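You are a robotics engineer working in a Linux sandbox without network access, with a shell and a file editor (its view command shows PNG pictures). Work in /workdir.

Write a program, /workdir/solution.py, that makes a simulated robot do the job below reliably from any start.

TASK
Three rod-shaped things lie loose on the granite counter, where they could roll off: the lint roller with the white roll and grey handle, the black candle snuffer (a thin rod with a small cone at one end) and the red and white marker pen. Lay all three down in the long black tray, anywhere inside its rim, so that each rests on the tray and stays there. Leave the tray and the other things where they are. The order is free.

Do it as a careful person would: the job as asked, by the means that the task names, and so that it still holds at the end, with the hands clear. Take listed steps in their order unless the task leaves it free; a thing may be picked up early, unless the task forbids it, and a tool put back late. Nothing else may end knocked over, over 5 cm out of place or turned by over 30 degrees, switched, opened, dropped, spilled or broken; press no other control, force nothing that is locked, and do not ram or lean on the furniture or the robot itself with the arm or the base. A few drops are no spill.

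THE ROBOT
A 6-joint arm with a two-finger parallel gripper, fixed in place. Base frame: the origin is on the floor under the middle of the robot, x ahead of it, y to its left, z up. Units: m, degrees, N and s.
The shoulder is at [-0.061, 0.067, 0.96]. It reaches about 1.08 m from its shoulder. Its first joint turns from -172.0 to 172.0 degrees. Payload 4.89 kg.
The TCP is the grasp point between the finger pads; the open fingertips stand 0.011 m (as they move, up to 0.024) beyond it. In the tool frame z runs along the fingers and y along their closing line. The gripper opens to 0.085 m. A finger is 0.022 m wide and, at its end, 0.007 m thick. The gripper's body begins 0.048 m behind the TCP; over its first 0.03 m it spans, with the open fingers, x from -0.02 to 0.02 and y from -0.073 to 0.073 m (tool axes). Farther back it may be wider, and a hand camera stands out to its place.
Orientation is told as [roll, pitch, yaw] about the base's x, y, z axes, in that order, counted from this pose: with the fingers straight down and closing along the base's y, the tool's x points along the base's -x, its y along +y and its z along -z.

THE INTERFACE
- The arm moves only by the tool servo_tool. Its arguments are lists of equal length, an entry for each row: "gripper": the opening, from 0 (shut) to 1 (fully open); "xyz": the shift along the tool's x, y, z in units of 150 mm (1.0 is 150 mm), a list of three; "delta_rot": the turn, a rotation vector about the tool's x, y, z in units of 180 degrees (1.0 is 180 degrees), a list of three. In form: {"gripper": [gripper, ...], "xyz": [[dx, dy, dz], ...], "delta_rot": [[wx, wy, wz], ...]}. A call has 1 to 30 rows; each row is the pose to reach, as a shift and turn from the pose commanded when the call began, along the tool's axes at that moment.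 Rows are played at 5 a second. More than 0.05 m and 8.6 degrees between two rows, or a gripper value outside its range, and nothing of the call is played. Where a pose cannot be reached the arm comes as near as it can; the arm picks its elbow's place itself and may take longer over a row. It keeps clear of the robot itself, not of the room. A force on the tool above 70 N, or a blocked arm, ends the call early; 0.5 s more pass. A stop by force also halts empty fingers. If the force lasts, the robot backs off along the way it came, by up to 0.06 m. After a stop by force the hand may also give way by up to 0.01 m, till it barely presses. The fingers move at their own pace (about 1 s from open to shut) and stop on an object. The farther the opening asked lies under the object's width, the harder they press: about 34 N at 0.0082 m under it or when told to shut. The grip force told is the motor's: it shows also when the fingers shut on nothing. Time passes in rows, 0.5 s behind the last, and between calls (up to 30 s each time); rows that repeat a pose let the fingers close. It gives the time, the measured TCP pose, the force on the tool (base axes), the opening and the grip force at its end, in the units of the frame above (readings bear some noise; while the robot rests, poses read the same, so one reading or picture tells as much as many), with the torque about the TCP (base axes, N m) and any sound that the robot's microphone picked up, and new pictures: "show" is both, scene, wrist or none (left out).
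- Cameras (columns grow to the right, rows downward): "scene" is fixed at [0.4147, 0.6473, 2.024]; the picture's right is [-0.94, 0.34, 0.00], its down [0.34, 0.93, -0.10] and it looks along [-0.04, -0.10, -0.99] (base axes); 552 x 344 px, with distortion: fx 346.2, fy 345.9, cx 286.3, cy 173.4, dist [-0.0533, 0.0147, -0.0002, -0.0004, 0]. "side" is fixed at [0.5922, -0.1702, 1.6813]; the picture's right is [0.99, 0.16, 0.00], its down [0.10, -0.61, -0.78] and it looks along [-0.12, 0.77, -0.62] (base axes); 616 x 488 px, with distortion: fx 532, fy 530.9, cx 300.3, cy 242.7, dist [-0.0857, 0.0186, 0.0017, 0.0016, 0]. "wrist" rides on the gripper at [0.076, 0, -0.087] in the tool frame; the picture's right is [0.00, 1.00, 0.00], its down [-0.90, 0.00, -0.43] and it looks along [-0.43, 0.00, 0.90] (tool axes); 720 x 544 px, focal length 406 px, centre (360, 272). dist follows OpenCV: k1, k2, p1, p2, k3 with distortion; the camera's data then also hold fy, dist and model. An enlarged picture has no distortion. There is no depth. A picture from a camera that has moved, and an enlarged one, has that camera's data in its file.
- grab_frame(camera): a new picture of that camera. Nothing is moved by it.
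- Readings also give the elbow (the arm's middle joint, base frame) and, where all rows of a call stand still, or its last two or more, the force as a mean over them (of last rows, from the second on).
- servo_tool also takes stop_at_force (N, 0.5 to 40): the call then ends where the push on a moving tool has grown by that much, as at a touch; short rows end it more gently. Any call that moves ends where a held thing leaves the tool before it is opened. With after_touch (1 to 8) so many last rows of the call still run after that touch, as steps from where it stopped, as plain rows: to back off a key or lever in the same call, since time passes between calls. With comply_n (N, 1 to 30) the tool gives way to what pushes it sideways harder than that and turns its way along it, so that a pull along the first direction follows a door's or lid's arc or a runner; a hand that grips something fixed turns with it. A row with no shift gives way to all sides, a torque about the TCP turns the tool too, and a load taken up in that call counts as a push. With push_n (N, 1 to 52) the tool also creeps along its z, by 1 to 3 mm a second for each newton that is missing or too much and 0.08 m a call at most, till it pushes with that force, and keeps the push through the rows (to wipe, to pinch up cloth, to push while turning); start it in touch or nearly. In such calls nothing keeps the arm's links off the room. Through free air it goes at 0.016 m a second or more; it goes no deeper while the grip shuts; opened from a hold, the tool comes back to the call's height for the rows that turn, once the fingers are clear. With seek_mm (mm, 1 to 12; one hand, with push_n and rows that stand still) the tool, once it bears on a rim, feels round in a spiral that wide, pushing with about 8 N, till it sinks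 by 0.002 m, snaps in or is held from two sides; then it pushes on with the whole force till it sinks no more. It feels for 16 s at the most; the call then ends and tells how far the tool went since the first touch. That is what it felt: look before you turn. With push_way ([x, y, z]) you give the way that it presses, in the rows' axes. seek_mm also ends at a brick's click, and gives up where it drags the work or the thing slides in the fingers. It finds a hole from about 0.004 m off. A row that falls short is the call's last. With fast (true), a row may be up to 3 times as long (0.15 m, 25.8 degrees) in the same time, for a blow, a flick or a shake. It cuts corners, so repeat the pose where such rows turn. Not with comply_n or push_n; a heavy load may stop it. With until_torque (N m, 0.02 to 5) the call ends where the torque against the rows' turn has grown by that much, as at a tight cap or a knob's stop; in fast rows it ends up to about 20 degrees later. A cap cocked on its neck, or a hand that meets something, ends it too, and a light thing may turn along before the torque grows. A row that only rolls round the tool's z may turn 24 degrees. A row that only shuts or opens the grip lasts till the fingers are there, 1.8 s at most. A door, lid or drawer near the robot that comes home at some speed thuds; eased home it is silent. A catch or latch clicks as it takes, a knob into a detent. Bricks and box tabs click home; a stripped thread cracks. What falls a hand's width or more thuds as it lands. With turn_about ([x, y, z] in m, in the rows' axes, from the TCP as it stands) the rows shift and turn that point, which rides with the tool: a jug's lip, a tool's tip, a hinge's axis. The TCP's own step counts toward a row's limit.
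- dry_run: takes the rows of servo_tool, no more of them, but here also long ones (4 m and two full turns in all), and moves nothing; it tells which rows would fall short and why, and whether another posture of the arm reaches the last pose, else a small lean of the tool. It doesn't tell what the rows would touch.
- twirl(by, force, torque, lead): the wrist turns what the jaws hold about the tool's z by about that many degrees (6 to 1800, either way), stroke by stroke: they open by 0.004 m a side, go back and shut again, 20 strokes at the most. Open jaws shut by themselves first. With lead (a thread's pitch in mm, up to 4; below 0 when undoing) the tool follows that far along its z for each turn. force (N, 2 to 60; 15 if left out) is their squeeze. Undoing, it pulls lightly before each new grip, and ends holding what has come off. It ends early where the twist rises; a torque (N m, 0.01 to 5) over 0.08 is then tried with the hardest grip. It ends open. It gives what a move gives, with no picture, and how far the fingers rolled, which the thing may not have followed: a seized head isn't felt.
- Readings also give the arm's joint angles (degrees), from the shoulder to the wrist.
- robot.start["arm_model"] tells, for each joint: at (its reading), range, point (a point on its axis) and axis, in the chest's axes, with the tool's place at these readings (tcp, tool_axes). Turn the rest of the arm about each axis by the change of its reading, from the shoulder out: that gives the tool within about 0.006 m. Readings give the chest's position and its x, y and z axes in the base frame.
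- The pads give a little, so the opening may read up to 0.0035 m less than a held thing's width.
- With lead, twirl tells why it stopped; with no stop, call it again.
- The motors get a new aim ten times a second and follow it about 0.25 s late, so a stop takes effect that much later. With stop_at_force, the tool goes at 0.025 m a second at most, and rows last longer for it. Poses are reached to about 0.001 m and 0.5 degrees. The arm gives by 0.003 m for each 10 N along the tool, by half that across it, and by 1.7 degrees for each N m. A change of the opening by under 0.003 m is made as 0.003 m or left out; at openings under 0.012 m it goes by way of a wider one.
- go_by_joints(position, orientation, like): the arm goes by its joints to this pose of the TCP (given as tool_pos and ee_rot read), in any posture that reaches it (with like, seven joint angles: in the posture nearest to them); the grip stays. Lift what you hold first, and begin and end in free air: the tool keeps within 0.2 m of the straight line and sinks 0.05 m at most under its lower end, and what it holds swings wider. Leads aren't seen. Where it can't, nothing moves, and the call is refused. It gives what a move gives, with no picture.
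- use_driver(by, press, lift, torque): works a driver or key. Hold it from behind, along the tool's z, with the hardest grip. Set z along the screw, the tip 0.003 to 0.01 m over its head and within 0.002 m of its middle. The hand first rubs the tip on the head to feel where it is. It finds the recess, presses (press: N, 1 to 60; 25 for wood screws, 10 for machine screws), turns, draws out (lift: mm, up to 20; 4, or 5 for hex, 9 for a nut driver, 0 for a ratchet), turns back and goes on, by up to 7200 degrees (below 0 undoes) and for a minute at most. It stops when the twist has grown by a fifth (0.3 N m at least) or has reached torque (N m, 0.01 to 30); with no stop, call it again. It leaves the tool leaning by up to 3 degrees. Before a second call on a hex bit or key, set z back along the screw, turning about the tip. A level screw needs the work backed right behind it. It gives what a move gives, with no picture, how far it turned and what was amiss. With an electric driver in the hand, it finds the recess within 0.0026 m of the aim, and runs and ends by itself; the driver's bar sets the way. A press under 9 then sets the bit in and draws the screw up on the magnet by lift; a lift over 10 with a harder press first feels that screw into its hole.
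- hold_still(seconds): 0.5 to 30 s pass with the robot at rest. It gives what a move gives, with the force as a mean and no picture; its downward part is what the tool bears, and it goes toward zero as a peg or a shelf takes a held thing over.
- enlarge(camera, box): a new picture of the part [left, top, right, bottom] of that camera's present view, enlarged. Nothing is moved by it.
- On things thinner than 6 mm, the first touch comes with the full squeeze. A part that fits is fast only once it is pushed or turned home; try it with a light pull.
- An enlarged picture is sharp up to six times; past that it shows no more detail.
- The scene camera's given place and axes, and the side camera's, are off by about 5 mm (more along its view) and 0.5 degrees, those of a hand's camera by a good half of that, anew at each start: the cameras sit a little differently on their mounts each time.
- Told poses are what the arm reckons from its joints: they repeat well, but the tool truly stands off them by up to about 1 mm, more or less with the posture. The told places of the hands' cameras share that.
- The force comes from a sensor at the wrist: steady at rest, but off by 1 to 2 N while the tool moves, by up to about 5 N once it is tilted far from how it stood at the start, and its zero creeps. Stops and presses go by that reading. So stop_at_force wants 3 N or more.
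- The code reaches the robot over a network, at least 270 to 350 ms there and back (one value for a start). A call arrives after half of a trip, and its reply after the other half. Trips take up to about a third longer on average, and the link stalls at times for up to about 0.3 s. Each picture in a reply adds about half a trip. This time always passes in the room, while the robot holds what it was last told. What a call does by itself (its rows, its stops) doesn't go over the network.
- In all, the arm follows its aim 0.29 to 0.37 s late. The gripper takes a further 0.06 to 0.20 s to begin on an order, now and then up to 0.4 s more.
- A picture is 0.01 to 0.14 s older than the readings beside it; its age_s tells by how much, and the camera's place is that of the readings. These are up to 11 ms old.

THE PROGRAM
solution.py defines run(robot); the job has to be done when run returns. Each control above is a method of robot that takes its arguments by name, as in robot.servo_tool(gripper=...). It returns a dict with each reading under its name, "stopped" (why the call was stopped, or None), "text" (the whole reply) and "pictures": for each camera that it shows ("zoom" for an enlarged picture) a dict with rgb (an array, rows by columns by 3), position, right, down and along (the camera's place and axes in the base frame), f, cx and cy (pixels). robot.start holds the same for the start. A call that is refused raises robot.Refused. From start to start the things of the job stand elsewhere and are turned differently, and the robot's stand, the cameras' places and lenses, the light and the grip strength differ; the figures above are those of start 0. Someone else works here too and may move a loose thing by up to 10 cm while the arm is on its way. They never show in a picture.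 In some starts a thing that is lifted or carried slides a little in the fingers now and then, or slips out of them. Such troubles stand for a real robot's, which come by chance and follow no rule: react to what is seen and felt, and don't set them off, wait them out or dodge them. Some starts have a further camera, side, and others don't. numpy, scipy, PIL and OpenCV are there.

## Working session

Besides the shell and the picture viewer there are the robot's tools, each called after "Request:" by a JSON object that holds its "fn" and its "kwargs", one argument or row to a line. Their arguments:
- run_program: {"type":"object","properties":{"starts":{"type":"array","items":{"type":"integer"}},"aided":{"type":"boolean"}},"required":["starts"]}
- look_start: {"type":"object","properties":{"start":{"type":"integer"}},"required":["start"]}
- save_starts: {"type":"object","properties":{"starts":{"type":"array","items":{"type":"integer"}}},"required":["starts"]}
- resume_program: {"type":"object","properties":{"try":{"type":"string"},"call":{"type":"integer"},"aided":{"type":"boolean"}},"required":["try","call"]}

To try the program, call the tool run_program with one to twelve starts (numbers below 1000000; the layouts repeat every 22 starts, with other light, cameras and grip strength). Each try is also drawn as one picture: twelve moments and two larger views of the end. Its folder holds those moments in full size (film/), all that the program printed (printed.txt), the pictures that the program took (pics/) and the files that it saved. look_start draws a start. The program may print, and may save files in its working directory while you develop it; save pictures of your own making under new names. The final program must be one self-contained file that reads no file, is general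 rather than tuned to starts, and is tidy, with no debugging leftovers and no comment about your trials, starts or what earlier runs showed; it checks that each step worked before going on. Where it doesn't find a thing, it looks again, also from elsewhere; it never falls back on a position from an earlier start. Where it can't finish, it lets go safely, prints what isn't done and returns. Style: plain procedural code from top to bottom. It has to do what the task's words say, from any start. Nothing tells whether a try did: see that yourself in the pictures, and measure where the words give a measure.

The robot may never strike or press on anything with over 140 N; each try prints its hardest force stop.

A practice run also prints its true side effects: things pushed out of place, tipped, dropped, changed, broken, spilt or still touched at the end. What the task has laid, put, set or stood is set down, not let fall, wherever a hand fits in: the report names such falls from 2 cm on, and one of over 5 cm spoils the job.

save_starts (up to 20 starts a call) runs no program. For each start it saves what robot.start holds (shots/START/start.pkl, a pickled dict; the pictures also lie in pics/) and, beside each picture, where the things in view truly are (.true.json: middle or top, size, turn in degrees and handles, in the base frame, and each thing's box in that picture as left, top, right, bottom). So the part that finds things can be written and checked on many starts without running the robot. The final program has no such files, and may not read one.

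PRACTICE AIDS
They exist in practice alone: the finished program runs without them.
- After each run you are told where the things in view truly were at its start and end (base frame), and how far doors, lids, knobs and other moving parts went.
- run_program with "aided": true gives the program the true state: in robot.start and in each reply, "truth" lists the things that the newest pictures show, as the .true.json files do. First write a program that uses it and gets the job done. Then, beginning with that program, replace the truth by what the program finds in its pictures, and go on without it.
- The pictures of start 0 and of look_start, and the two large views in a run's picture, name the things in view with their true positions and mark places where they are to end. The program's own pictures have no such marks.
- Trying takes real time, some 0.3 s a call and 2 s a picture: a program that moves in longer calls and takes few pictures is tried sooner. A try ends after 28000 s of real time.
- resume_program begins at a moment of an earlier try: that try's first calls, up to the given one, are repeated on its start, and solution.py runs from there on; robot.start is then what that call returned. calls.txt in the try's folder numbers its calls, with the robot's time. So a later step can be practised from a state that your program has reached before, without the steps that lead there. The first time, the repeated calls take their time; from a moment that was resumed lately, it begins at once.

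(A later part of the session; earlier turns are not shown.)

```bash
cd /workdir && cut -c1-230 runs/005_start9/printed.txt | head -60; for s in 2 3 4 5 6 7 8; do echo == $s; grep -E "hover.*moved|left the tool|==" runs/005_start$s/printed.txt | cut -c1-200; done
```

```text
True [29.4, 8.6, 0.0, 72.5, 92.6, 86.9, -15.4]
True [44.0, 11.8, 0.0, 70.7, 91.6, 85.7, -25.6]
True [18.1, 12.4, 0.0, 70.4, 92.7, 89.4, -1.8]
== marker pen [0.018  0.     0.1222 0.     0.0187] [0.5932 0.5828 0.9616 0.4538 0.1222 0.    ] [ 0.7906  0.2508  0.9656 -0.6807 -0.1222  0.    ]
[24.1] gap 0.0365 F [0.1, 0.0, 0.6] M [-0.02, 0.02, 0.03] stop None down [ 0.0007 -0.0008  0.0003  0.0048 -0.0017  0.0035]
    down marker pen marker pen moved [0.084 0.04 ] 0 [0.934, 0.952] 0
[26.8] gap 0.0168 F [0.4, -0.2, 0.4] M [0.01, 0.04, 0.02] stop None shut 22.3
[{'name': 'marker pen', 'centre': [0.66, 0.617, 0.943], 'size': [0.135, 0.02, 0.018], 'yaw': 27.0, 'tilt': 2, 'foot_top_z': [0.934, 0.952]}]
[29.4] gap 0.0168 F [-0.3, -0.1, -1.1] M [0.02, -0.03, 0.0] stop None carry
[32.9] gap 0.0 F [0.0, 0.3, -0.8] M [-0.03, 0.02, 0.0] stop stopped in row 12: the held thing left the tool; the commanded pose is now the measured one carry
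    above marker pen marker pen moved [ 0.073 -0.173] 30 [0.932, 0.986] 15
    above marker pen penguin moved [ 0.007 -0.011] -12 [0.934, 1.055] 0
[{'name': 'marker pen', 'centre': [0.733, 0.444, 0.959], 'size': [0.135, 0.02, 0.018], 'yaw': 57.0, 'tilt': 15, 'foot_top_z': [0.932, 0.986]}]
[35.3] gap 0.0267 F [-0.1, 0.1, -0.6] M [-0.02, 0.0, 0.01] stop None open
    laid marker pen marker pen moved [-0.0422  0.1836] 96 [0.932, 0.986] 15
== lint roller [ 0.03    0.     -0.2443 -0.1745  0.0056] [ 0.5382  0.6478  0.9649  0.8029 -0.2443 -0.1745] [ 0.6455  0.4132  0.9689  2.2515  0.2443 -0.1745]
[60.0] gap 0.0696 F [-0.4, -0.2, 1.0] M [0.02, -0.02, 0.03] stop None down [ 0.0003 -0.0004 -0.0003 -0.0022 -0.0032 -0.0037]
[63.4] gap 0.0513 F [-0.2, -0.1, 0.5] M [-0.01, 0.0, 0.02] stop None shut 21.8
[{'name': 'lint roller', 'centre': [0.52, 0.626, 0.96], 'size': [0.217, 0.051, 0.051], 'yaw': 46.0, 'tilt': 1, 'foot_top_z': [0.934, 0.986], 'handles': [[0.481, 0.585, 0.96]]}]
[66.0] gap 0.0513 F [-0.7, -0.2, -1.7] M [0.03, -0.13, 0.0] stop None carry
[70.9] gap 0.0513 F [0.0, 0.7, -1.6] M [-0.12, 0.04, 0.02] stop None carry
    above lint roller lint roller moved [ 0.142 -0.236] 83 [0.961, 1.031] 29
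[{'name': 'lint roller', 'centre': [0.662, 0.39, 0.996], 'size': [0.217, 0.051, 0.051], 'yaw': 129.0, 'tilt': 29, 'foot_top_z': [0.961, 1.031], 'handles': [[0.697, 0.346, 0.996]]}]
[74.2] gap 0.0513 F [0.5, 0.0, -1.6] M [-0.02, 0.09, 0.02] stop None near [-0.0007  0.0003  0.0055  0.0016 -0.0003 -0.0036]
[77.0] gap 0.0513 F [0.2, 0.6, 0.2] M [-0.12, 0.02, 0.04] stop stopped in row 9: the force on the tool changed by as much as was asked; the commanded pose now lies on the row's line, as far along as the tool got touch [-0.0002  0.
[{'name': 'lint roller', 'centre': [0.662, 0.39, 0.964], 'size': [0.217, 0.051, 0.051], 'yaw': 129.0, 'tilt': 29, 'foot_top_z': [0.928, 0.999], 'handles': [[0.698, 0.347, 0.964]]}]
[79.5] gap 0.0603 F [0.3, 0.5, 0.1] M [-0.09, 0.05, 0.04] stop None open
    laid lint roller lint roller moved [0.0023 0.0022] 0 [0.928, 1.0] 36
== candle snuffer [0.015  0.     0.     0.5236 0.006 ] [ 0.3727  0.6743  0.9726 -0.7854  0.      0.5236] [ 0.7435  0.3572  0.9766 -0.8901  0.      0.5236]
[111.4] gap 0.0229 F [0.5, 0.2, -0.2] M [-0.02, 0.05, 0.09] stop None down [ 0.0001  0.0003  0.      0.0035 -0.003  -0.0017]
[113.9] gap 0.0049 F [0.6, 0.2, -0.4] M [0.02, 0.1, 0.08] stop None shut 18.4
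[{'name': 'candle snuffer', 'centre': [0.36, 0.687, 0.956], 'size': [0.218, 0.034, 0.045], 'yaw': -45.0, 'tilt': 1, 'foot_top_z': [0.933, 0.98]}]
[116.5] gap 0.0049 F [0.6, 0.7, -1.7] M [-0.04, 0.12, 0.09] stop None carry
[122.0] gap 0.0049 F [0.8, 0.1, -1.4] M [0.01, 0.11, 0.08] stop None carry
[123.9] gap 0.0049 F [0.9, 0.4, -1.7] M [-0.01, 0.14, 0.09] stop None carry
[126.1] gap 0.0049 F [1.3, -0.1, -1.2] M [0.04, 0.15, 0.11] stop None carry
    above candle snuffer candle snuffer moved [ 0.372 -0.316] -6 [0.969, 1.016] 1
[{'name': 'candle snuffer', 'centre': [0.732, 0.371, 0.993], 'size': [0.218, 0.034, 0.045], 'yaw': -51.0, 'tilt': 1, 'foot_top_z': [0.969, 1.016]}]
[129.5] gap 0.0049 F [1.4, -0.1, -0.7] M [0.01, 0.2, 0.15] stop stopped in row 9: the force on the tool changed by as much as was asked; the commanded pose now lies on the row's line, as far along as the tool got near [-0.0001 -0.
    touch candle snuffer marker pen moved [-0.005 -0.004] 7 [0.938, 1.01] 24
[{'name': 'candle snuffer', 'centre': [0.732, 0.371, 0.969], 'size': [0.218, 0.034, 0.045], 'yaw': -50.0, 'tilt': 5, 'foot_top_z': [0.941, 0.996]}]
[132.0] gap 0.0139 F [1.4, 0.0, -0.5] M [0.01, 0.17, 0.14] stop None open
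    laid candle snuffer candle snuffer moved [-0.0032 -0.0022] 4 [0.938, 0.991] 3
    laid candle snuffer marker pen moved [-0.006 -0.001] 6 [0.935, 1.01] 27
NO PLAN
== 2
== marker pen [0.     0.     0.     0.     0.0168] [0.565  0.523  0.9598 0.7854 0.     0.    ] [0.6424 0.3932 0.9638 2.2515 0.     0.    ]
== lint roller [ 0.03    3.1416 -0.1222  0.      0.002 ] [ 0.545   0.6566  0.9615  2.3562 -0.1222  0.    ] [0.7961 0.2627 0.9655 2.3038 0.     0.    ]
== candle snuffer [ 0.015   3.1416  0.     -0.1745  0.006 ] [ 0.3923  0.6547  0.9733  2.3562  0.     -0.1745] [ 0.6921  0.4102  0.9773 -0.733   0.     -0.1745]
== 3
== marker pen [ 0.      3.1416  0.     -0.3491  0.0204] [ 0.5513  0.6776  0.9621  1.1694  0.     -0.3491] [ 0.6908  0.6228  0.9661  0.8378  0.     -0.3491]
== lint roller [ 0.03    3.1416  0.2443 -0.3491  0.0069] [ 0.5188  0.8114  0.9658  0.7679  0.2443 -0.3491] [ 0.5709  0.5436  0.97    0.8029  0.     -0.3491]
== candle snuffer [ 0.015   0.      0.     -0.5236  0.006 ] [ 0.3744  0.7043  0.9726  2.2515  0.     -0.5236] [ 0.6844  0.681   0.9766  0.6283  0.     -0.5236]
    hover candle snuffer candle snuffer moved [0.085 0.037] -19 [0.933, 0.98] 0
== candle snuffer [ 0.015   0.      0.     -0.5236  0.006 ] [ 0.4629  0.7433  0.9726  1.9199  0.     -0.5236] [ 0.6844  0.681   0.9766  0.6283  0.     -0.5236]
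== 4
== marker pen [0.     3.1416 0.     0.     0.0168] [ 0.516   0.625   0.9598 -0.9599  0.      0.    ] [ 0.6644  0.5122  0.9638 -0.8901  0.      0.    ]
== lint roller [ 0.03    3.1416 -0.3665  0.1745  0.0091] [ 0.5638  0.7756  0.9678  2.3562 -0.3665  0.1745] [0.8171 0.3828 0.9724 2.3038 0.     0.1745]
[74.0] gap 0.0 F [2.1, -1.1, -0.9] M [0.14, 0.22, 0.1] stop stopped in row 8: the held thing left the tool; the commanded pose is now the measured one carry
== lint roller [0.03   0.     0.2443 0.     0.0039] [ 0.6197  0.7008  0.9633 -0.9076  0.2443  0.    ] [ 0.8191  0.3807  0.9674 -0.8378  0.      0.    ]
== candle snuffer [ 0.015   3.1416  0.     -0.1745  0.006 ] [ 0.3901  0.7565  0.9733  2.426   0.     -0.1745] [ 0.7161  0.5272  0.9773 -0.733   0.     -0.1745]
== 5
== marker pen [0.     0.     0.1222 0.     0.0187] [0.5029 0.6448 0.9616 1.0123 0.1222 0.    ] [ 0.7209  0.3624  0.9656  2.2515 -0.1222  0.    ]
== lint roller [ 0.03    3.1416 -0.2443 -0.1745  0.0056] [ 0.4592  0.7478  0.9649  1.1868 -0.2443 -0.1745] [ 0.5682  0.4951  0.969  -0.8378  0.     -0.1745]
== candle snuffer [ 0.015   3.1416  0.     -0.1745  0.006 ] [ 0.2933  0.7537  0.9733  2.3562  0.     -0.1745] [ 0.6729  0.3468  0.9773  2.4086  0.     -0.1745]
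== candle snuffer [0.015 0.    0.    0.    0.006] [ 0.3416  0.7074  0.9734 -0.7854  0.      0.    ] [ 0.6722  0.3475  0.9774 -0.733   0.      0.    ]
[160.3] gap 0.0 F [-0.5, 0.5, -0.3] M [-0.08, -0.05, -0.01] stop stopped in row 7: the held thing left the tool; the commanded pose is now the measured one carry
== candle snuffer [0.015  3.1416 0.     0.     0.006 ] [0.3816 0.6724 0.9734 2.3562 0.     0.    ] [0.6722 0.3475 0.9774 2.4086 0.     0.    ]
== 6
== marker pen [0.     0.     0.     0.     0.0168] [0.563  0.526  0.9598 0.7854 0.     0.    ] [0.6394 0.3962 0.9638 2.2515 0.     0.    ]
== lint roller [ 0.03    3.1416  0.     -0.1745  0.002 ] [ 0.555   0.6544  0.9615  0.5411  0.     -0.1745] [ 0.7934  0.2654  0.9655  2.3038  0.     -0.1745]
== candle snuffer [0.015 0.    0.    0.    0.006] [0.402  0.607  0.9734 2.4958 0.     0.    ] [0.6898 0.4125 0.9774 2.4086 0.     0.    ]
== 7
== marker pen [0.     0.     0.     0.     0.0168] [0.522  0.578  0.9598 2.3038 0.     0.    ] [0.8276 0.3288 0.9638 2.2515 0.     0.    ]
== lint roller [ 0.03    0.     -0.1222 -0.1745  0.002 ] [ 0.493   0.7515  0.9615  2.2166 -0.1222 -0.1745] [ 0.6739  0.4589  0.9655  2.3038 -0.1222 -0.1745]
== candle snuffer [ 0.015   3.1416  0.     -0.1745  0.006 ] [ 0.3983  0.7187  0.9733  2.3562  0.     -0.1745] [ 0.7779  0.3118  0.9773  2.4086  0.     -0.1745]
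== 8
== marker pen [0.     0.     0.     0.     0.0168] [ 0.503   0.559   0.9598 -0.4712  0.      0.    ] [ 0.7682  0.2664  0.9638 -0.6807  0.      0.    ]
== marker pen [ 0.      3.1416 -0.1222  0.      0.0187] [ 0.54    0.6279  0.9616  2.7053 -0.1222  0.    ] [0.7696 0.2681 0.9656 2.4609 0.1222 0.    ]
== lint roller [ 0.03    0.     -0.1222  0.1745  0.002 ] [ 0.4948  0.7399  0.9615  3.0369 -0.1222  0.1745] [0.6376 0.4205 0.9655 2.4086 0.1222 0.1745]
== candle snuffer [ 0.015   3.1416  0.     -0.1745  0.006 ] [ 0.3643  0.6817  0.9733  2.3562  0.     -0.1745] [ 0.7852  0.3161  0.9773  2.3038  0.     -0.1745]
```

View /workdir/runs/005_start9/film.png

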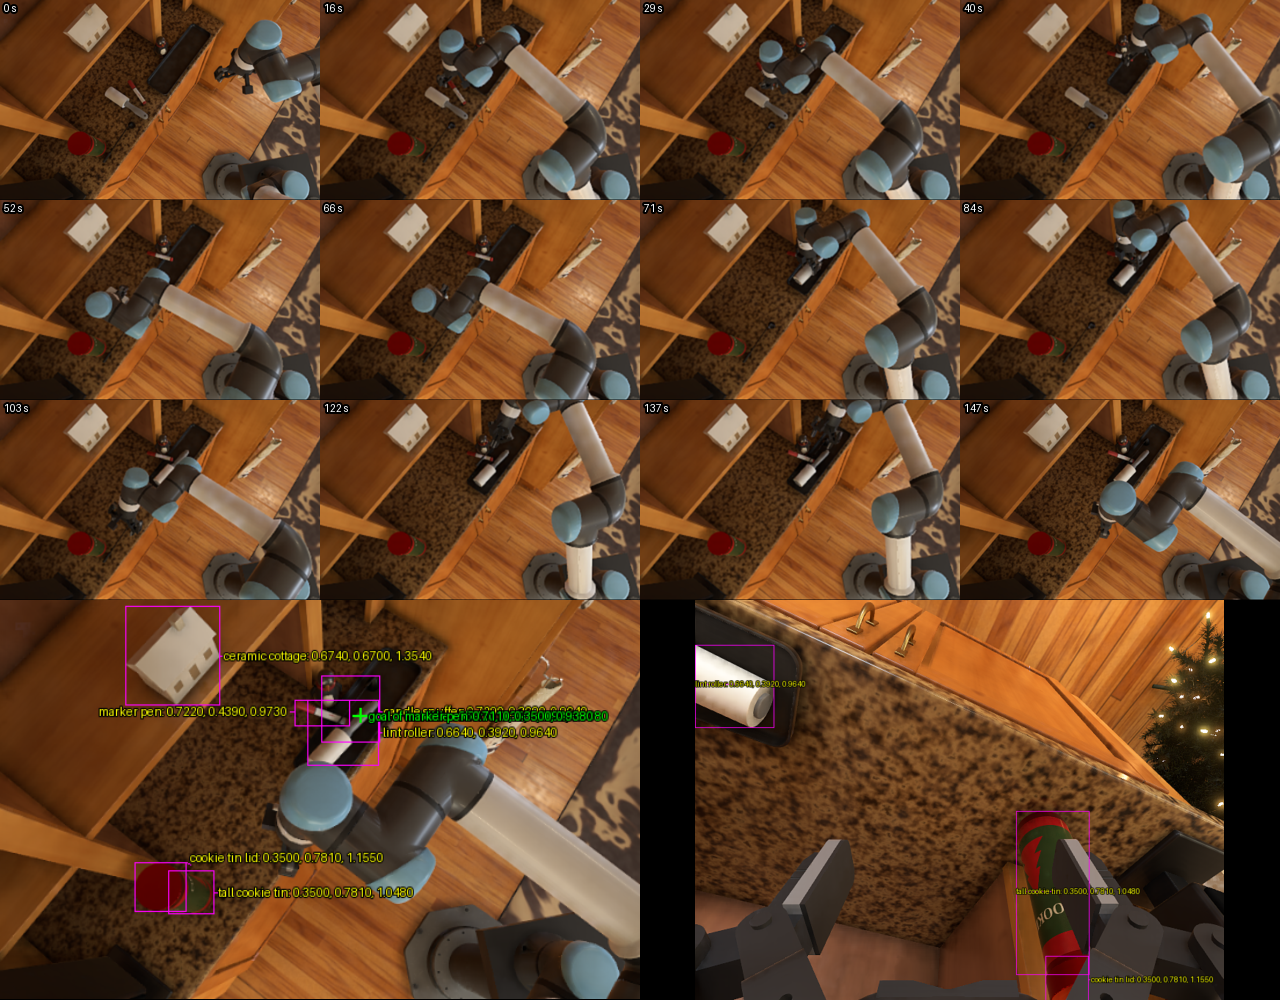

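```bash
cd /workdir && for s in 3 4 5 8; do echo == $s; grep -E "moved|left the tool|==|down|shut" runs/005_start$s/printed.txt | cut -c1-170; done; cat runs/005_start9/calls.txt | head -20
```

```text
== 3
== marker pen [ 0.      3.1416  0.     -0.3491  0.0204] [ 0.5513  0.6776  0.9621  1.1694  0.     -0.3491] [ 0.6908  0.6228  0.9661  0.8378  0.     -0.3491]
[23.4] gap 0.0363 F [0.3, -0.8, -0.1] M [0.13, 0.02, 0.06] stop None down [ 0.0002  0.0001  0.0005 -0.0007 -0.0066 -0.0018]
[25.8] gap 0.0168 F [0.3, -0.9, 0.1] M [0.15, 0.03, 0.05] stop None shut 34.5
    above marker pen marker pen moved [ 0.141 -0.056] -19 [0.968, 0.988] 1
== lint roller [ 0.03    3.1416  0.2443 -0.3491  0.0069] [ 0.5188  0.8114  0.9658  0.7679  0.2443 -0.3491] [ 0.5709  0.5436  0.97    0.8029  0.     -0.3491]
[66.6] gap 0.069 F [0.5, -0.1, 0.0] M [0.04, 0.04, 0.05] stop None down [ 0.0001  0.0002 -0.0002  0.0002 -0.0016 -0.0074]
[69.1] gap 0.0515 F [0.4, -0.3, 0.4] M [0.03, 0.04, 0.06] stop None shut 34.2
    above lint roller lint roller moved [ 0.053 -0.269] 2 [0.963, 1.027] 14
== candle snuffer [ 0.015   0.      0.     -0.5236  0.006 ] [ 0.3744  0.7043  0.9726  2.2515  0.     -0.5236] [ 0.6844  0.681   0.9766  0.6283  0.     -0.5236]
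    hover candle snuffer candle snuffer moved [0.085 0.037] -19 [0.933, 0.98] 0
== candle snuffer [ 0.015   0.      0.     -0.5236  0.006 ] [ 0.4629  0.7433  0.9726  1.9199  0.     -0.5236] [ 0.6844  0.681   0.9766  0.6283  0.     -0.5236]
[109.9] gap 0.0218 F [0.7, -0.3, -0.3] M [0.06, 0.07, 0.09] stop None down [ 0.0005  0.0005 -0.0003  0.0061  0.0015 -0.0035]
[112.2] gap 0.0047 F [0.9, -0.4, -0.5] M [0.1, 0.1, 0.11] stop None shut 31.4
    above candle snuffer candle snuffer moved [ 0.199 -0.065] -75 [0.971, 1.022] 2
    laid candle snuffer candle snuffer moved [-0.0067 -0.0059] 0 [0.937, 0.984] 0
== 4
== marker pen [0.     3.1416 0.     0.     0.0168] [ 0.516   0.625   0.9598 -0.9599  0.      0.    ] [ 0.6644  0.5122  0.9638 -0.8901  0.      0.    ]
[25.1] gap 0.036 F [0.0, -0.4, 0.7] M [0.05, -0.02, 0.03] stop None down [ 0.0004  0.     -0.0002  0.0035  0.0035 -0.    ]
[27.5] gap 0.0168 F [0.2, -0.5, 0.3] M [0.07, 0.0, 0.03] stop None shut 29.3
    above marker pen marker pen moved [ 0.147 -0.113] 4 [0.968, 0.987] 1
== lint roller [ 0.03    3.1416 -0.3665  0.1745  0.0091] [ 0.5638  0.7756  0.9678  2.3562 -0.3665  0.1745] [0.8171 0.3828 0.9724 2.3038 0.     0.1745]
[65.9] gap 0.0693 F [2.1, -0.2, -0.5] M [0.0, 0.21, 0.06] stop None down [ 0.0002  0.0007  0.0002 -0.0017 -0.0001 -0.0005]
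[68.8] gap 0.0516 F [2.4, -0.5, -0.4] M [0.05, 0.26, 0.08] stop None shut 29.6
[74.0] gap 0.0 F [2.1, -1.1, -0.9] M [0.14, 0.22, 0.1] stop stopped in row 8: the held thing left the tool; the commanded pose is now the measured one carry
    above lint roller lint roller moved [ 0.051 -0.076] -7 [0.924, 0.996] 41
    laid lint roller lint roller moved [-0.1961  0.3211] -4 [0.924, 0.996] 54
== lint roller [0.03   0.     0.2443 0.     0.0039] [ 0.6197  0.7008  0.9633 -0.9076  0.2443  0.    ] [ 0.8191  0.3807  0.9674 -0.8378  0.      0.    ]
[103.9] gap 0.0693 F [2.3, 0.0, -0.7] M [-0.02, 0.29, 0.06] stop None down [-0.0002  0.0009  0.0003 -0.0004 -0.      0.0018]
[106.8] gap 0.0513 F [1.0, -0.8, -0.8] M [0.09, 0.18, 0.05] stop None shut 29.9
    above lint roller lint roller moved [ 0.197 -0.323] 4 [0.962, 1.03] 68
    laid lint roller lint roller moved [0.0019 0.0011] 0 [0.931, 0.996] 72
== candle snuffer [ 0.015   3.1416  0.     -0.1745  0.006 ] [ 0.3901  0.7565  0.9733  2.426   0.     -0.1745] [ 0.7161  0.5272  0.9773 -0.733   0.     -0.1745]
[149.7] gap 0.0225 F [0.1, -0.3, 0.6] M [0.05, 0.01, 0.02] stop None down [ 0.0002 -0.0003  0.0002  0.0073  0.0017 -0.    ]
[152.5] gap 0.0048 F [0.3, -0.2, 0.3] M [0.03, 0.07, 0.04] stop None shut 26.1
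    above candle snuffer candle snuffer moved [ 0.35  -0.252] 178 [0.968, 1.015] 1
== 5
== marker pen [0.     0.     0.1222 0.     0.0187] [0.5029 0.6448 0.9616 1.0123 0.1222 0.    ] [ 0.7209  0.3624  0.9656  2.2515 -0.1222  0.    ]
[24.0] gap 0.0276 F [0.0, 0.2, 0.9] M [-0.04, 0.01, 0.01] stop None down [ 0.0008 -0.0005 -0.0002  0.0035 -0.0035  0.    ]
[26.4] gap 0.0168 F [-0.2, 0.0, 1.0] M [-0.02, -0.01, 0.01] stop None shut 35.3
    shut marker pen marker pen moved [ 0.002 -0.001] 0 [0.933, 0.953] 4
    above marker pen marker pen moved [ 0.22 -0.28] 71 [0.968, 0.99] 10
    laid marker pen marker pen moved [0.0024 0.0022] 0 [0.938, 0.956] 0
== lint roller [ 0.03    3.1416 -0.2443 -0.1745  0.0056] [ 0.4592  0.7478  0.9649  1.1868 -0.2443 -0.1745] [ 0.5682  0.4951  0.969  -0.8378  0.     -0.1745]
[72.0] gap 0.0692 F [0.4, 0.5, -0.3] M [-0.09, 0.01, 0.01] stop None down [-0.0004  0.0002  0.0006 -0.0053 -0.0032 -0.0019]
[74.6] gap 0.0516 F [0.3, -0.2, -0.9] M [0.0, -0.01, 0.03] stop None shut 34.4
    above lint roller lint roller moved [ 0.116 -0.306] -116 [0.965, 1.028] 14
    laid lint roller lint roller moved [-0.0009 -0.0021] 0 [0.931, 0.996] 18
== candle snuffer [ 0.015   3.1416  0.     -0.1745  0.006 ] [ 0.2933  0.7537  0.9733  2.3562  0.     -0.1745] [ 0.6729  0.3468  0.9773  2.4086  0.     -0.1745]
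[118.2] gap 0.0224 F [0.0, -0.3, 0.9] M [0.04, 0.0, 0.03] stop None down [ 0.0005  0.0003  0.     -0.0049  0.0017 -0.0017]
    down candle snuffer candle snuffer moved [ 0.052 -0.044] 1 [0.933, 0.98] 0
[120.7] gap 0.0 F [-1.2, -0.5, 11.6] M [-0.1, 0.01, 0.02] stop None shut 24.8
    shut candle snuffer candle snuffer moved [-0.003 -0.003] -1 [0.933, 0.98] 0
    laid candle snuffer candle snuffer moved [-0.33    0.3605] -3 [0.933, 0.98] 0
== candle snuffer [0.015 0.    0.    0.    0.006] [ 0.3416  0.7074  0.9734 -0.7854  0.      0.    ] [ 0.6722  0.3475  0.9774 -0.733   0.      0.    ]
[152.9] gap 0.0228 F [0.0, -0.1, 0.2] M [0.01, -0.01, 0.02] stop None down [-0.0007  0.0002  0.0003  0.0017  0.0017  0.0035]
[155.4] gap 0.0048 F [0.1, 0.2, 0.1] M [-0.03, -0.01, 0.04] stop None shut 31.6
[160.3] gap 0.0 F [-0.5, 0.5, -0.3] M [-0.08, -0.05, -0.01] stop stopped in row 7: the held thing left the tool; the commanded pose is now the measured one carry
    above candle snuffer candle snuffer moved [ 0.04  -0.035] 0 [0.933, 0.98] 0
    laid candle snuffer candle snuffer moved [-0.29    0.3255] -3 [0.933, 0.98] 0
== candle snuffer [0.015  3.1416 0.     0.     0.006 ] [0.3816 0.6724 0.9734 2.3562 0.     0.    ] [0.6722 0.3475 0.9774 2.4086 0.     0.    ]
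[188.7] gap 0.0232 F [0.1, 0.3, 0.5] M [-0.05, 0.0, 0.02] stop None down [-0.     -0.0001  0.0002 -0.0035 -0.0052 -0.0017]
[191.4] gap 0.0048 F [0.1, 0.0, 0.5] M [-0.05, 0.01, 0.01] stop None shut 32.2
    above candle snuffer candle snuffer moved [ 0.291 -0.325] 3 [0.969, 1.018] 1
== 8
== marker pen [0.     0.     0.     0.     0.0168] [ 0.503   0.559   0.9598 -0.4712  0.      0.    ] [ 0.7682  0.2664  0.9638 -0.6807  0.      0.    ]
[22.9] gap 0.0363 F [0.2, -0.6, 0.7] M [0.09, 0.04, 0.01] stop None down [ 0.0002 -0.0001 -0.0006 -0.0017 -0.0087  0.0035]
    down marker pen marker pen moved [0.038 0.071] 2 [0.93, 0.955] 162
[25.3] gap 0.0 F [-0.2, -0.3, 0.5] M [0.05, -0.02, 0.02] stop None shut 31.2
    laid marker pen marker pen moved [-0.2272  0.3636] 14 [0.93, 0.955] 162
== marker pen [ 0.      3.1416 -0.1222  0.      0.0187] [ 0.54    0.6279  0.9616  2.7053 -0.1222  0.    ] [0.7696 0.2681 0.9656 2.4609 0.1222 0.    ]
[53.0] gap 0.0363 F [-0.4, -1.0, 0.5] M [0.13, -0.04, 0.01] stop None down [-0.0001 -0.     -0.0004  0.0004 -0.0017  0.0035]
[55.3] gap 0.0168 F [-0.7, -0.7, 0.5] M [0.08, -0.1, -0.01] stop None shut 43.1
    above marker pen marker pen moved [ 0.228 -0.364] -14 [0.963, 0.992] 143
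== lint roller [ 0.03    0.     -0.1222  0.1745  0.002 ] [ 0.4948  0.7399  0.9615  3.0369 -0.1222  0.1745] [0.6376 0.4205 0.9655 2.4086 0.1222 0.1745]
[99.5] gap 0.069 F [-0.1, -1.1, 1.1] M [0.12, 0.01, 0.05] stop None down [ 0.0005 -0.0001  0.0002 -0.      0.0053  0.003 ]
[101.9] gap 0.0515 F [-0.1, -1.2, 3.8] M [0.16, -0.01, 0.05] stop None shut 42.8
    above lint roller lint roller moved [ 0.134 -0.336] -36 [0.965, 1.027] 14
    laid lint roller lint roller moved [0.0011 0.0019] 0 [0.931, 0.996] 18
== candle snuffer [ 0.015   3.1416  0.     -0.1745  0.006 ] [ 0.3643  0.6817  0.9733  2.3562  0.     -0.1745] [ 0.7852  0.3161  0.9773  2.3038  0.     -0.1745]
[144.7] gap 0.023 F [-0.4, -0.8, 0.2] M [0.09, -0.07, -0.04] stop None down [ 0.0005 -0.0006 -0.0003 -0.0035  0.     -0.0035]
[147.1] gap 0.0047 F [-0.3, -0.6, 0.1] M [0.07, -0.05, -0.04] stop None shut 39.2
    above candle snuffer candle snuffer moved [ 0.421 -0.363] -2 [0.968, 1.016] 2
1 3.1 s servo_tool
2 3.5 s grab_frame
3 6.3 s servo_tool
4 6.7 s grab_frame
5 10.2 s servo_tool
6 10.6 s grab_frame
7 15.8 s servo_tool
8 16.1 s grab_frame
9 18.4 s servo_tool
10 20.2 s servo_tool
11 24.1 s servo_tool
12 24.5 s grab_frame
13 26.8 s servo_tool
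14 27.2 s grab_frame
15 29.4 s servo_tool
16 32.9 s servo_tool
17 33.3 s grab_frame
18 35.3 s servo_tool
19 37.8 s servo_tool
20 39.9 s servo_tool
```

Request:
{"fn": "run_program", "kwargs": {
  "starts": [10,11,12,13,14,15,16,17,18,19,20,21],
  "aided": true
}}

```text
start 10: the program ran to its end; ended at 155 s after 75 calls; force stops 0; side effects: none; picture: runs/006_start10/film.png
truly, at the start (base frame, m): candle snuffer middle [0.417, 0.7, 0.956], turned -45.0 degrees; black tray top [0.768, 0.363, 0.938], turned -45.0 degrees; lint roller middle [0.564, 0.725, 0.96], turned 177.0 degrees; marker pen middle [0.537, 0.545, 0.943], turned -52.0 degrees; cookie tin lid middle [0.407, 0.795, 1.155], turned -45.0 degrees
truly, at the end (base frame, m): candle snuffer middle [0.796, 0.292, 0.96], turned -42.0 degrees; black tray top [0.768, 0.363, 0.938], turned -45.0 degrees; lint roller middle [0.722, 0.405, 0.964], turned 132.0 degrees; marker pen middle [0.857, 0.299, 0.947], turned -51.0 degrees; cookie tin lid middle [0.407, 0.795, 1.155], turned -45.0 degrees; tall cookie tin middle [0.407, 0.795, 1.048], turned -45.0 degrees; ceramic cottage middle [0.709, 0.705, 1.354], turned -45.0 degrees; pottery penguin middle [0.824, 0.446, 0.994], turned -75.0 degrees
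'size': [0.217, 0.051, 0.051], 'yaw': 132.0, 'tilt': 8, 'foot_top_z': [0.966, 1.024], 'handles': [[0.763, 0.365, 0.995]]}]
[85.5] gap 0.0515 F [0.4, 0.0, -0.8] M [-0.01, 0.05, -0.01] stop None near [-0.      0.001   0.0045 -0.0023  0.0034 -0.007 ]
[88.1] gap 0.0515 F [0.6, 0.0, 0.9] M [0.02, 0.07, -0.02] stop stopped in row 8: the force on the tool changed by as much as was asked; the commanded pose now lies on the row's line, as far along as the tool got touch [-0.0003  0.0001  0.0005 -0.0026 -0.0052  0.0017]
[{'name': 'lint roller', 'centre': [0.724, 0.407, 0.964], 'size': [0.217, 0.051, 0.051], 'yaw': 132.0, 'tilt': 7, 'foot_top_z': [0.935, 0.993], 'handles': [[0.762, 0.365, 0.964]]}]
[90.3] gap 0.0605 F [0.5, 0.0, 0.7] M [0.02, 0.09, -0.01] stop None open
    laid lint roller lint roller moved [-0.0019 -0.0021] 0 [0.938, 0.989] 0
== candle snuffer [ 0.015   3.1416  0.     -0.1745  0.006 ] [ 0.4283  0.6887  0.9733  2.3562  0.     -0.1745] [ 0.8079  0.2818  0.9773  2.4086  0.     -0.1745]
[116.5] gap 0.0229 F [0.2, -0.4, -0.4] M [0.06, 0.04, 0.0] stop None down [-0.0004  0.0002  0.0001  0.      0.     -0.007 ]
[119.0] gap 0.0047 F [0.5, -0.2, -0.4] M [0.04, 0.07, 0.02] stop None shut 22.7
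[{'name': 'candle snuffer', 'centre': [0.417, 0.7, 0.956], 'size': [0.218, 0.034, 0.045], 'yaw': -45.0, 'tilt': 1, 'foot_top_z': [0.933, 0.98]}]
[121.6] gap 0.0047 F [0.2, -0.2, -1.6] M [0.03, 0.07, 0.01] stop None carry
[127.8] gap 0.0047 F [0.5, 0.0, -1.6] M [0.01, 0.09, 0.01] stop None carry
[129.6] gap 0.0047 F [0.0, -0.3, -1.3] M [0.05, 0.04, 0.0] stop None carry
[132.2] gap 0.0047 F [0.4, -0.2, -0.6] M [0.01, 0.07, 0.02] stop None carry
    above candle snuffer candle snuffer moved [ 0.38  -0.407] 3 [0.967, 1.017] 1
[{'name': 'candle snuffer', 'centre': [0.797, 0.293, 0.992], 'size': [0.218, 0.034, 0.045], 'yaw': -42.0, 'tilt': 1, 'foot_top_z': [0.967, 1.017]}]
[135.5] gap 0.0047 F [0.5, 0.1, -1.1] M [-0.01, 0.1, 0.03] stop None near [-0.      0.0002  0.0046  0.0035  0.     -0.0052]
[138.1] gap 0.0047 F [1.0, -0.5, 0.5] M [0.14, 0.2, 0.01] stop stopped in row 9: the force on the tool changed by as much as was asked; the commanded pose now lies on the row's line, as far along as the tool got touch [-0.0008 -0.      0.0004 -0.007   0.     -0.0017]
[{'name': 'candle snuffer', 'centre': [0.796, 0.292, 0.96], 'size': [0.218, 0.034, 0.045], 'yaw': -42.0, 'tilt': 1, 'foot_top_z': [0.937, 0.984]}]
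[140.3] gap 0.0139 F [0.5, -0.2, -0.1] M [0.02, 0.08, 0.01] stop None open

start 11: the program ran to its end; ended at 136 s after 70 calls; force stops 0; side effects: candle snuffer was let fall 3 cm into its place; lint roller was let fall 2 cm into its place; picture: runs/006_start11/film.png
truly, at the start (base frame, m): candle snuffer middle [0.507, 0.662, 0.956], turned -127.0 degrees; black tray top [0.822, 0.309, 0.938], turned -45.0 degrees; lint roller middle [0.718, 0.652, 0.96], turned -132.0 degrees; marker pen middle [0.596, 0.496, 0.943], turned -173.0 degrees; cookie tin lid middle [0.462, 0.74, 1.155], turned -45.0 degrees; tall cookie tin middle [0.462, 0.74, 1.048], turned -45.0 degrees
truly, at the end (base frame, m): candle snuffer middle [0.818, 0.27, 0.96], turned -43.0 degrees; black tray top [0.822, 0.309, 0.938], turned -45.0 degrees; lint roller middle [0.808, 0.334, 0.964], turned -32.0 degrees; marker pen middle [0.759, 0.399, 0.947], turned 141.0 degrees; cookie tin lid middle [0.462, 0.74, 1.155], turned -45.0 degrees; tall cookie tin middle [0.462, 0.74, 1.048], turned -45.0 degrees; ceramic cottage middle [0.709, 0.705, 1.354], turned -45.0 degrees; pottery penguin middle [0.878, 0.392, 0.994], turned -75.0 degrees
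 [-0.13, -0.09, -0.12] stop None down [-0.0005  0.0009  0.0005  0.0039  0.0001  0.0023]
[71.1] gap 0.0515 F [-0.7, 1.1, -1.5] M [-0.08, -0.17, -0.11] stop None shut 28.2
[{'name': 'lint roller', 'centre': [0.704, 0.704, 0.96], 'size': [0.217, 0.051, 0.051], 'yaw': -127.0, 'tilt': 0, 'foot_top_z': [0.934, 0.985], 'handles': [[0.738, 0.749, 0.96]]}]
[73.6] gap 0.0515 F [-0.7, 1.4, -3.0] M [-0.1, -0.17, -0.11] stop None carry
[78.4] gap 0.0515 F [-0.8, 0.6, -1.9] M [0.04, -0.06, -0.05] stop None carry
[78.4] gap 0.0515 F [-0.8, 0.6, -1.9] M [0.04, -0.06, -0.05] stop None carry
[81.0] gap 0.0515 F [-0.9, -0.4, -1.7] M [0.17, -0.04, -0.05] stop stopped in row 5: the arm was blocked (forearm on something outside); the commanded pose is now the measured one carry
    above lint roller lint roller moved [ 0.103 -0.377] 86 [0.969, 1.021] 0
[{'name': 'lint roller', 'centre': [0.807, 0.327, 0.995], 'size': [0.217, 0.051, 0.051], 'yaw': -41.0, 'tilt': 0, 'foot_top_z': [0.969, 1.021], 'handles': [[0.765, 0.364, 0.995]]}]
[83.3] gap 0.0607 F [-0.5, -0.1, -0.3] M [0.11, -0.01, -0.02] stop None open
    laid lint roller lint roller moved [-0.0581  0.0691] 10 [0.928, 1.0] 36
== candle snuffer [ 0.035   3.1416 -0.1222 -0.1745  0.006 ] [ 0.4848  0.6336  0.9777  0.9524 -0.1222 -0.1745] [ 0.8517  0.2385  0.9817  2.4359 -0.1222 -0.1745]
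[108.1] gap 0.0228 F [-0.6, 0.2, -0.3] M [0.0, -0.06, -0.05] stop None down [-0.0005 -0.0007  0.0003  0.0036  0.0001  0.0004]
[110.6] gap 0.005 F [-0.7, 0.4, -0.6] M [0.0, -0.09, -0.04] stop None shut 24.1
[{'name': 'candle snuffer', 'centre': [0.507, 0.662, 0.956], 'size': [0.218, 0.034, 0.045], 'yaw': -127.0, 'tilt': 1, 'foot_top_z': [0.933, 0.98]}]
[113.0] gap 0.005 F [-0.5, 0.4, -1.9] M [-0.03, -0.08, -0.03] stop None carry
[118.0] gap 0.005 F [-0.5, 0.4, -1.0] M [-0.02, -0.04, -0.01] stop None carry
[118.0] gap 0.005 F [-0.5, 0.4, -1.0] M [-0.02, -0.04, -0.01] stop None carry
[120.6] gap 0.005 F [-0.6, -0.2, -0.8] M [0.04, -0.07, -0.01] stop stopped in row 9: the arm was blocked (forearm on something outside); the commanded pose is now the measured one carry
    above candle snuffer candle snuffer moved [ 0.312 -0.391] 85 [0.971, 1.017] 1
[{'name': 'candle snuffer', 'centre': [0.819, 0.271, 0.994], 'size': [0.218, 0.034, 0.045], 'yaw': -42.0, 'tilt': 1, 'foot_top_z': [0.971, 1.017]}]
[122.6] gap 0.0139 F [-0.6, 0.1, 0.0] M [0.02, -0.06, -0.02] stop None open
    laid candle snuffer candle snuffer moved [-0.0074  0.0068] -1 [0.937, 0.984] 0

start 12: the program ran to its end; ended at 152 s after 76 calls; force stops 0; side effects: none; picture: runs/006_start12/film.png
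truly, at the start (base frame, m): candle snuffer middle [0.298, 0.717, 0.956], turned -37.0 degrees; black tray top [0.632, 0.429, 0.938], turned -45.0 degrees; lint roller middle [0.424, 0.778, 0.96], turned -45.0 degrees; marker pen middle [0.466, 0.623, 0.943], turned 45.0 degrees; left stocking holder middle [0.732, -0.102, 0.893], turned -45.0 degrees; long black tray middle [0.632, 0.429, 0.945], turned -45.0 degrees
truly, at the end (base frame, m): candle snuffer middle [0.605, 0.499, 0.96], turned 138.0 degrees; black tray top [0.632, 0.429, 0.938], turned -45.0 degrees; lint roller middle [0.674, 0.382, 0.964], turned -48.0 degrees; marker pen middle [0.543, 0.493, 0.947], turned 129.0 degrees; cookie tin lid middle [0.271, 0.86, 1.155], turned -45.0 degrees; tall cookie tin middle [0.271, 0.86, 1.048], turned -45.0 degrees; ceramic cottage middle [0.603, 0.741, 1.354], turned -45.0 degrees; pottery penguin middle [0.688, 0.511, 0.994], turned -75.0 degrees
e': [0.217, 0.051, 0.051], 'yaw': -48.0, 'tilt': 6, 'foot_top_z': [0.966, 1.024], 'handles': [[0.639, 0.426, 0.995]]}]
[83.7] gap 0.0517 F [0.4, 0.6, -0.9] M [-0.08, 0.06, 0.04] stop None near [-0.0006 -0.0004  0.0055  0.     -0.0017  0.0017]
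[86.3] gap 0.0517 F [-0.3, 1.1, 0.2] M [-0.18, -0.12, 0.02] stop stopped in row 9: the force on the tool changed by as much as was asked; the commanded pose now lies on the row's line, as far along as the tool got touch [ 0.0001 -0.0004  0.0007 -0.     -0.0017 -0.0017]
[{'name': 'lint roller', 'centre': [0.676, 0.384, 0.964], 'size': [0.217, 0.051, 0.051], 'yaw': -48.0, 'tilt': 7, 'foot_top_z': [0.935, 0.993], 'handles': [[0.638, 0.426, 0.964]]}]
[88.3] gap 0.0604 F [-0.4, 0.9, 0.1] M [-0.11, -0.08, 0.02] stop None open
    laid lint roller lint roller moved [-0.0021 -0.0029] 0 [0.938, 0.989] 0
== candle snuffer [0.015 0.    0.    0.    0.006] [ 0.31    0.708   0.9734 -0.6458  0.      0.    ] [0.5928 0.5095 0.9774 2.4086 0.     0.    ]
[113.9] gap 0.0228 F [-0.1, 0.8, 0.0] M [-0.11, -0.03, 0.01] stop None down [ 0.0001 -0.0003  0.0005 -0.007   0.0017  0.0017]
[116.1] gap 0.0048 F [-0.1, 0.5, 0.0] M [-0.07, -0.03, 0.03] stop None shut 31.5
[{'name': 'candle snuffer', 'centre': [0.298, 0.717, 0.956], 'size': [0.218, 0.034, 0.045], 'yaw': -37.0, 'tilt': 0, 'foot_top_z': [0.933, 0.98]}]
[118.5] gap 0.0048 F [0.0, 0.1, -2.0] M [-0.01, -0.02, -0.01] stop None carry
[124.8] gap 0.0048 F [-0.4, 0.8, -0.9] M [-0.12, -0.09, 0.0] stop None carry
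[126.5] gap 0.0048 F [-0.4, 0.7, -0.8] M [-0.1, -0.07, 0.0] stop None carry
[129.4] gap 0.0048 F [-0.2, 1.0, -0.6] M [-0.14, -0.04, 0.02] stop None carry
    above candle snuffer candle snuffer moved [ 0.306 -0.218] 175 [0.97, 1.017] 0
[{'name': 'candle snuffer', 'centre': [0.604, 0.499, 0.993], 'size': [0.218, 0.034, 0.045], 'yaw': 138.0, 'tilt': 0, 'foot_top_z': [0.97, 1.017]}]
[132.6] gap 0.0048 F [-0.3, -0.1, -0.8] M [0.02, -0.06, 0.02] stop None near [ 0.0003  0.0001  0.0051 -0.      0.      0.0017]
[135.2] gap 0.0048 F [-0.3, 0.8, 0.5] M [-0.09, -0.04, 0.0] stop stopped in row 9: the force on the tool changed by as much as was asked; the commanded pose now lies on the row's line, as far along as the tool got touch [ 0.0004  0.0004 -0.0005 -0.      0.      0.0017]
[{'name': 'candle snuffer', 'centre': [0.605, 0.499, 0.96], 'size': [0.218, 0.034, 0.045], 'yaw': 138.0, 'tilt': 0, 'foot_top_z': [0.937, 0.984]}]
[137.3] gap 0.0139 F [0.1, 0.7, 0.7] M [-0.09, -0.01, 0.01] stop None open

start 13: the program ran to its end; ended at 152 s after 75 calls; force stops 0; side effects: none; picture: runs/006_start13/film.png
truly, at the start (base frame, m): candle snuffer middle [0.373, 0.708, 0.956], turned -49.0 degrees; black tray top [0.689, 0.442, 0.938], turned -45.0 degrees; lint roller middle [0.478, 0.785, 0.96], turned -31.0 degrees; marker pen middle [0.523, 0.636, 0.943], turned 45.0 degrees
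truly, at the end (base frame, m): candle snuffer middle [0.661, 0.513, 0.96], turned 138.0 degrees; black tray top [0.689, 0.442, 0.938], turned -45.0 degrees; lint roller middle [0.734, 0.399, 0.964], turned -48.0 degrees; marker pen middle [0.599, 0.507, 0.947], turned 129.0 degrees; cookie tin lid middle [0.33, 0.873, 1.155], turned -45.0 degrees; tall cookie tin middle [0.33, 0.873, 1.048], turned -45.0 degrees; ceramic cottage middle [0.638, 0.776, 1.354], turned -45.0 degrees; pottery penguin middle [0.746, 0.524, 0.994], turned -75.0 degrees
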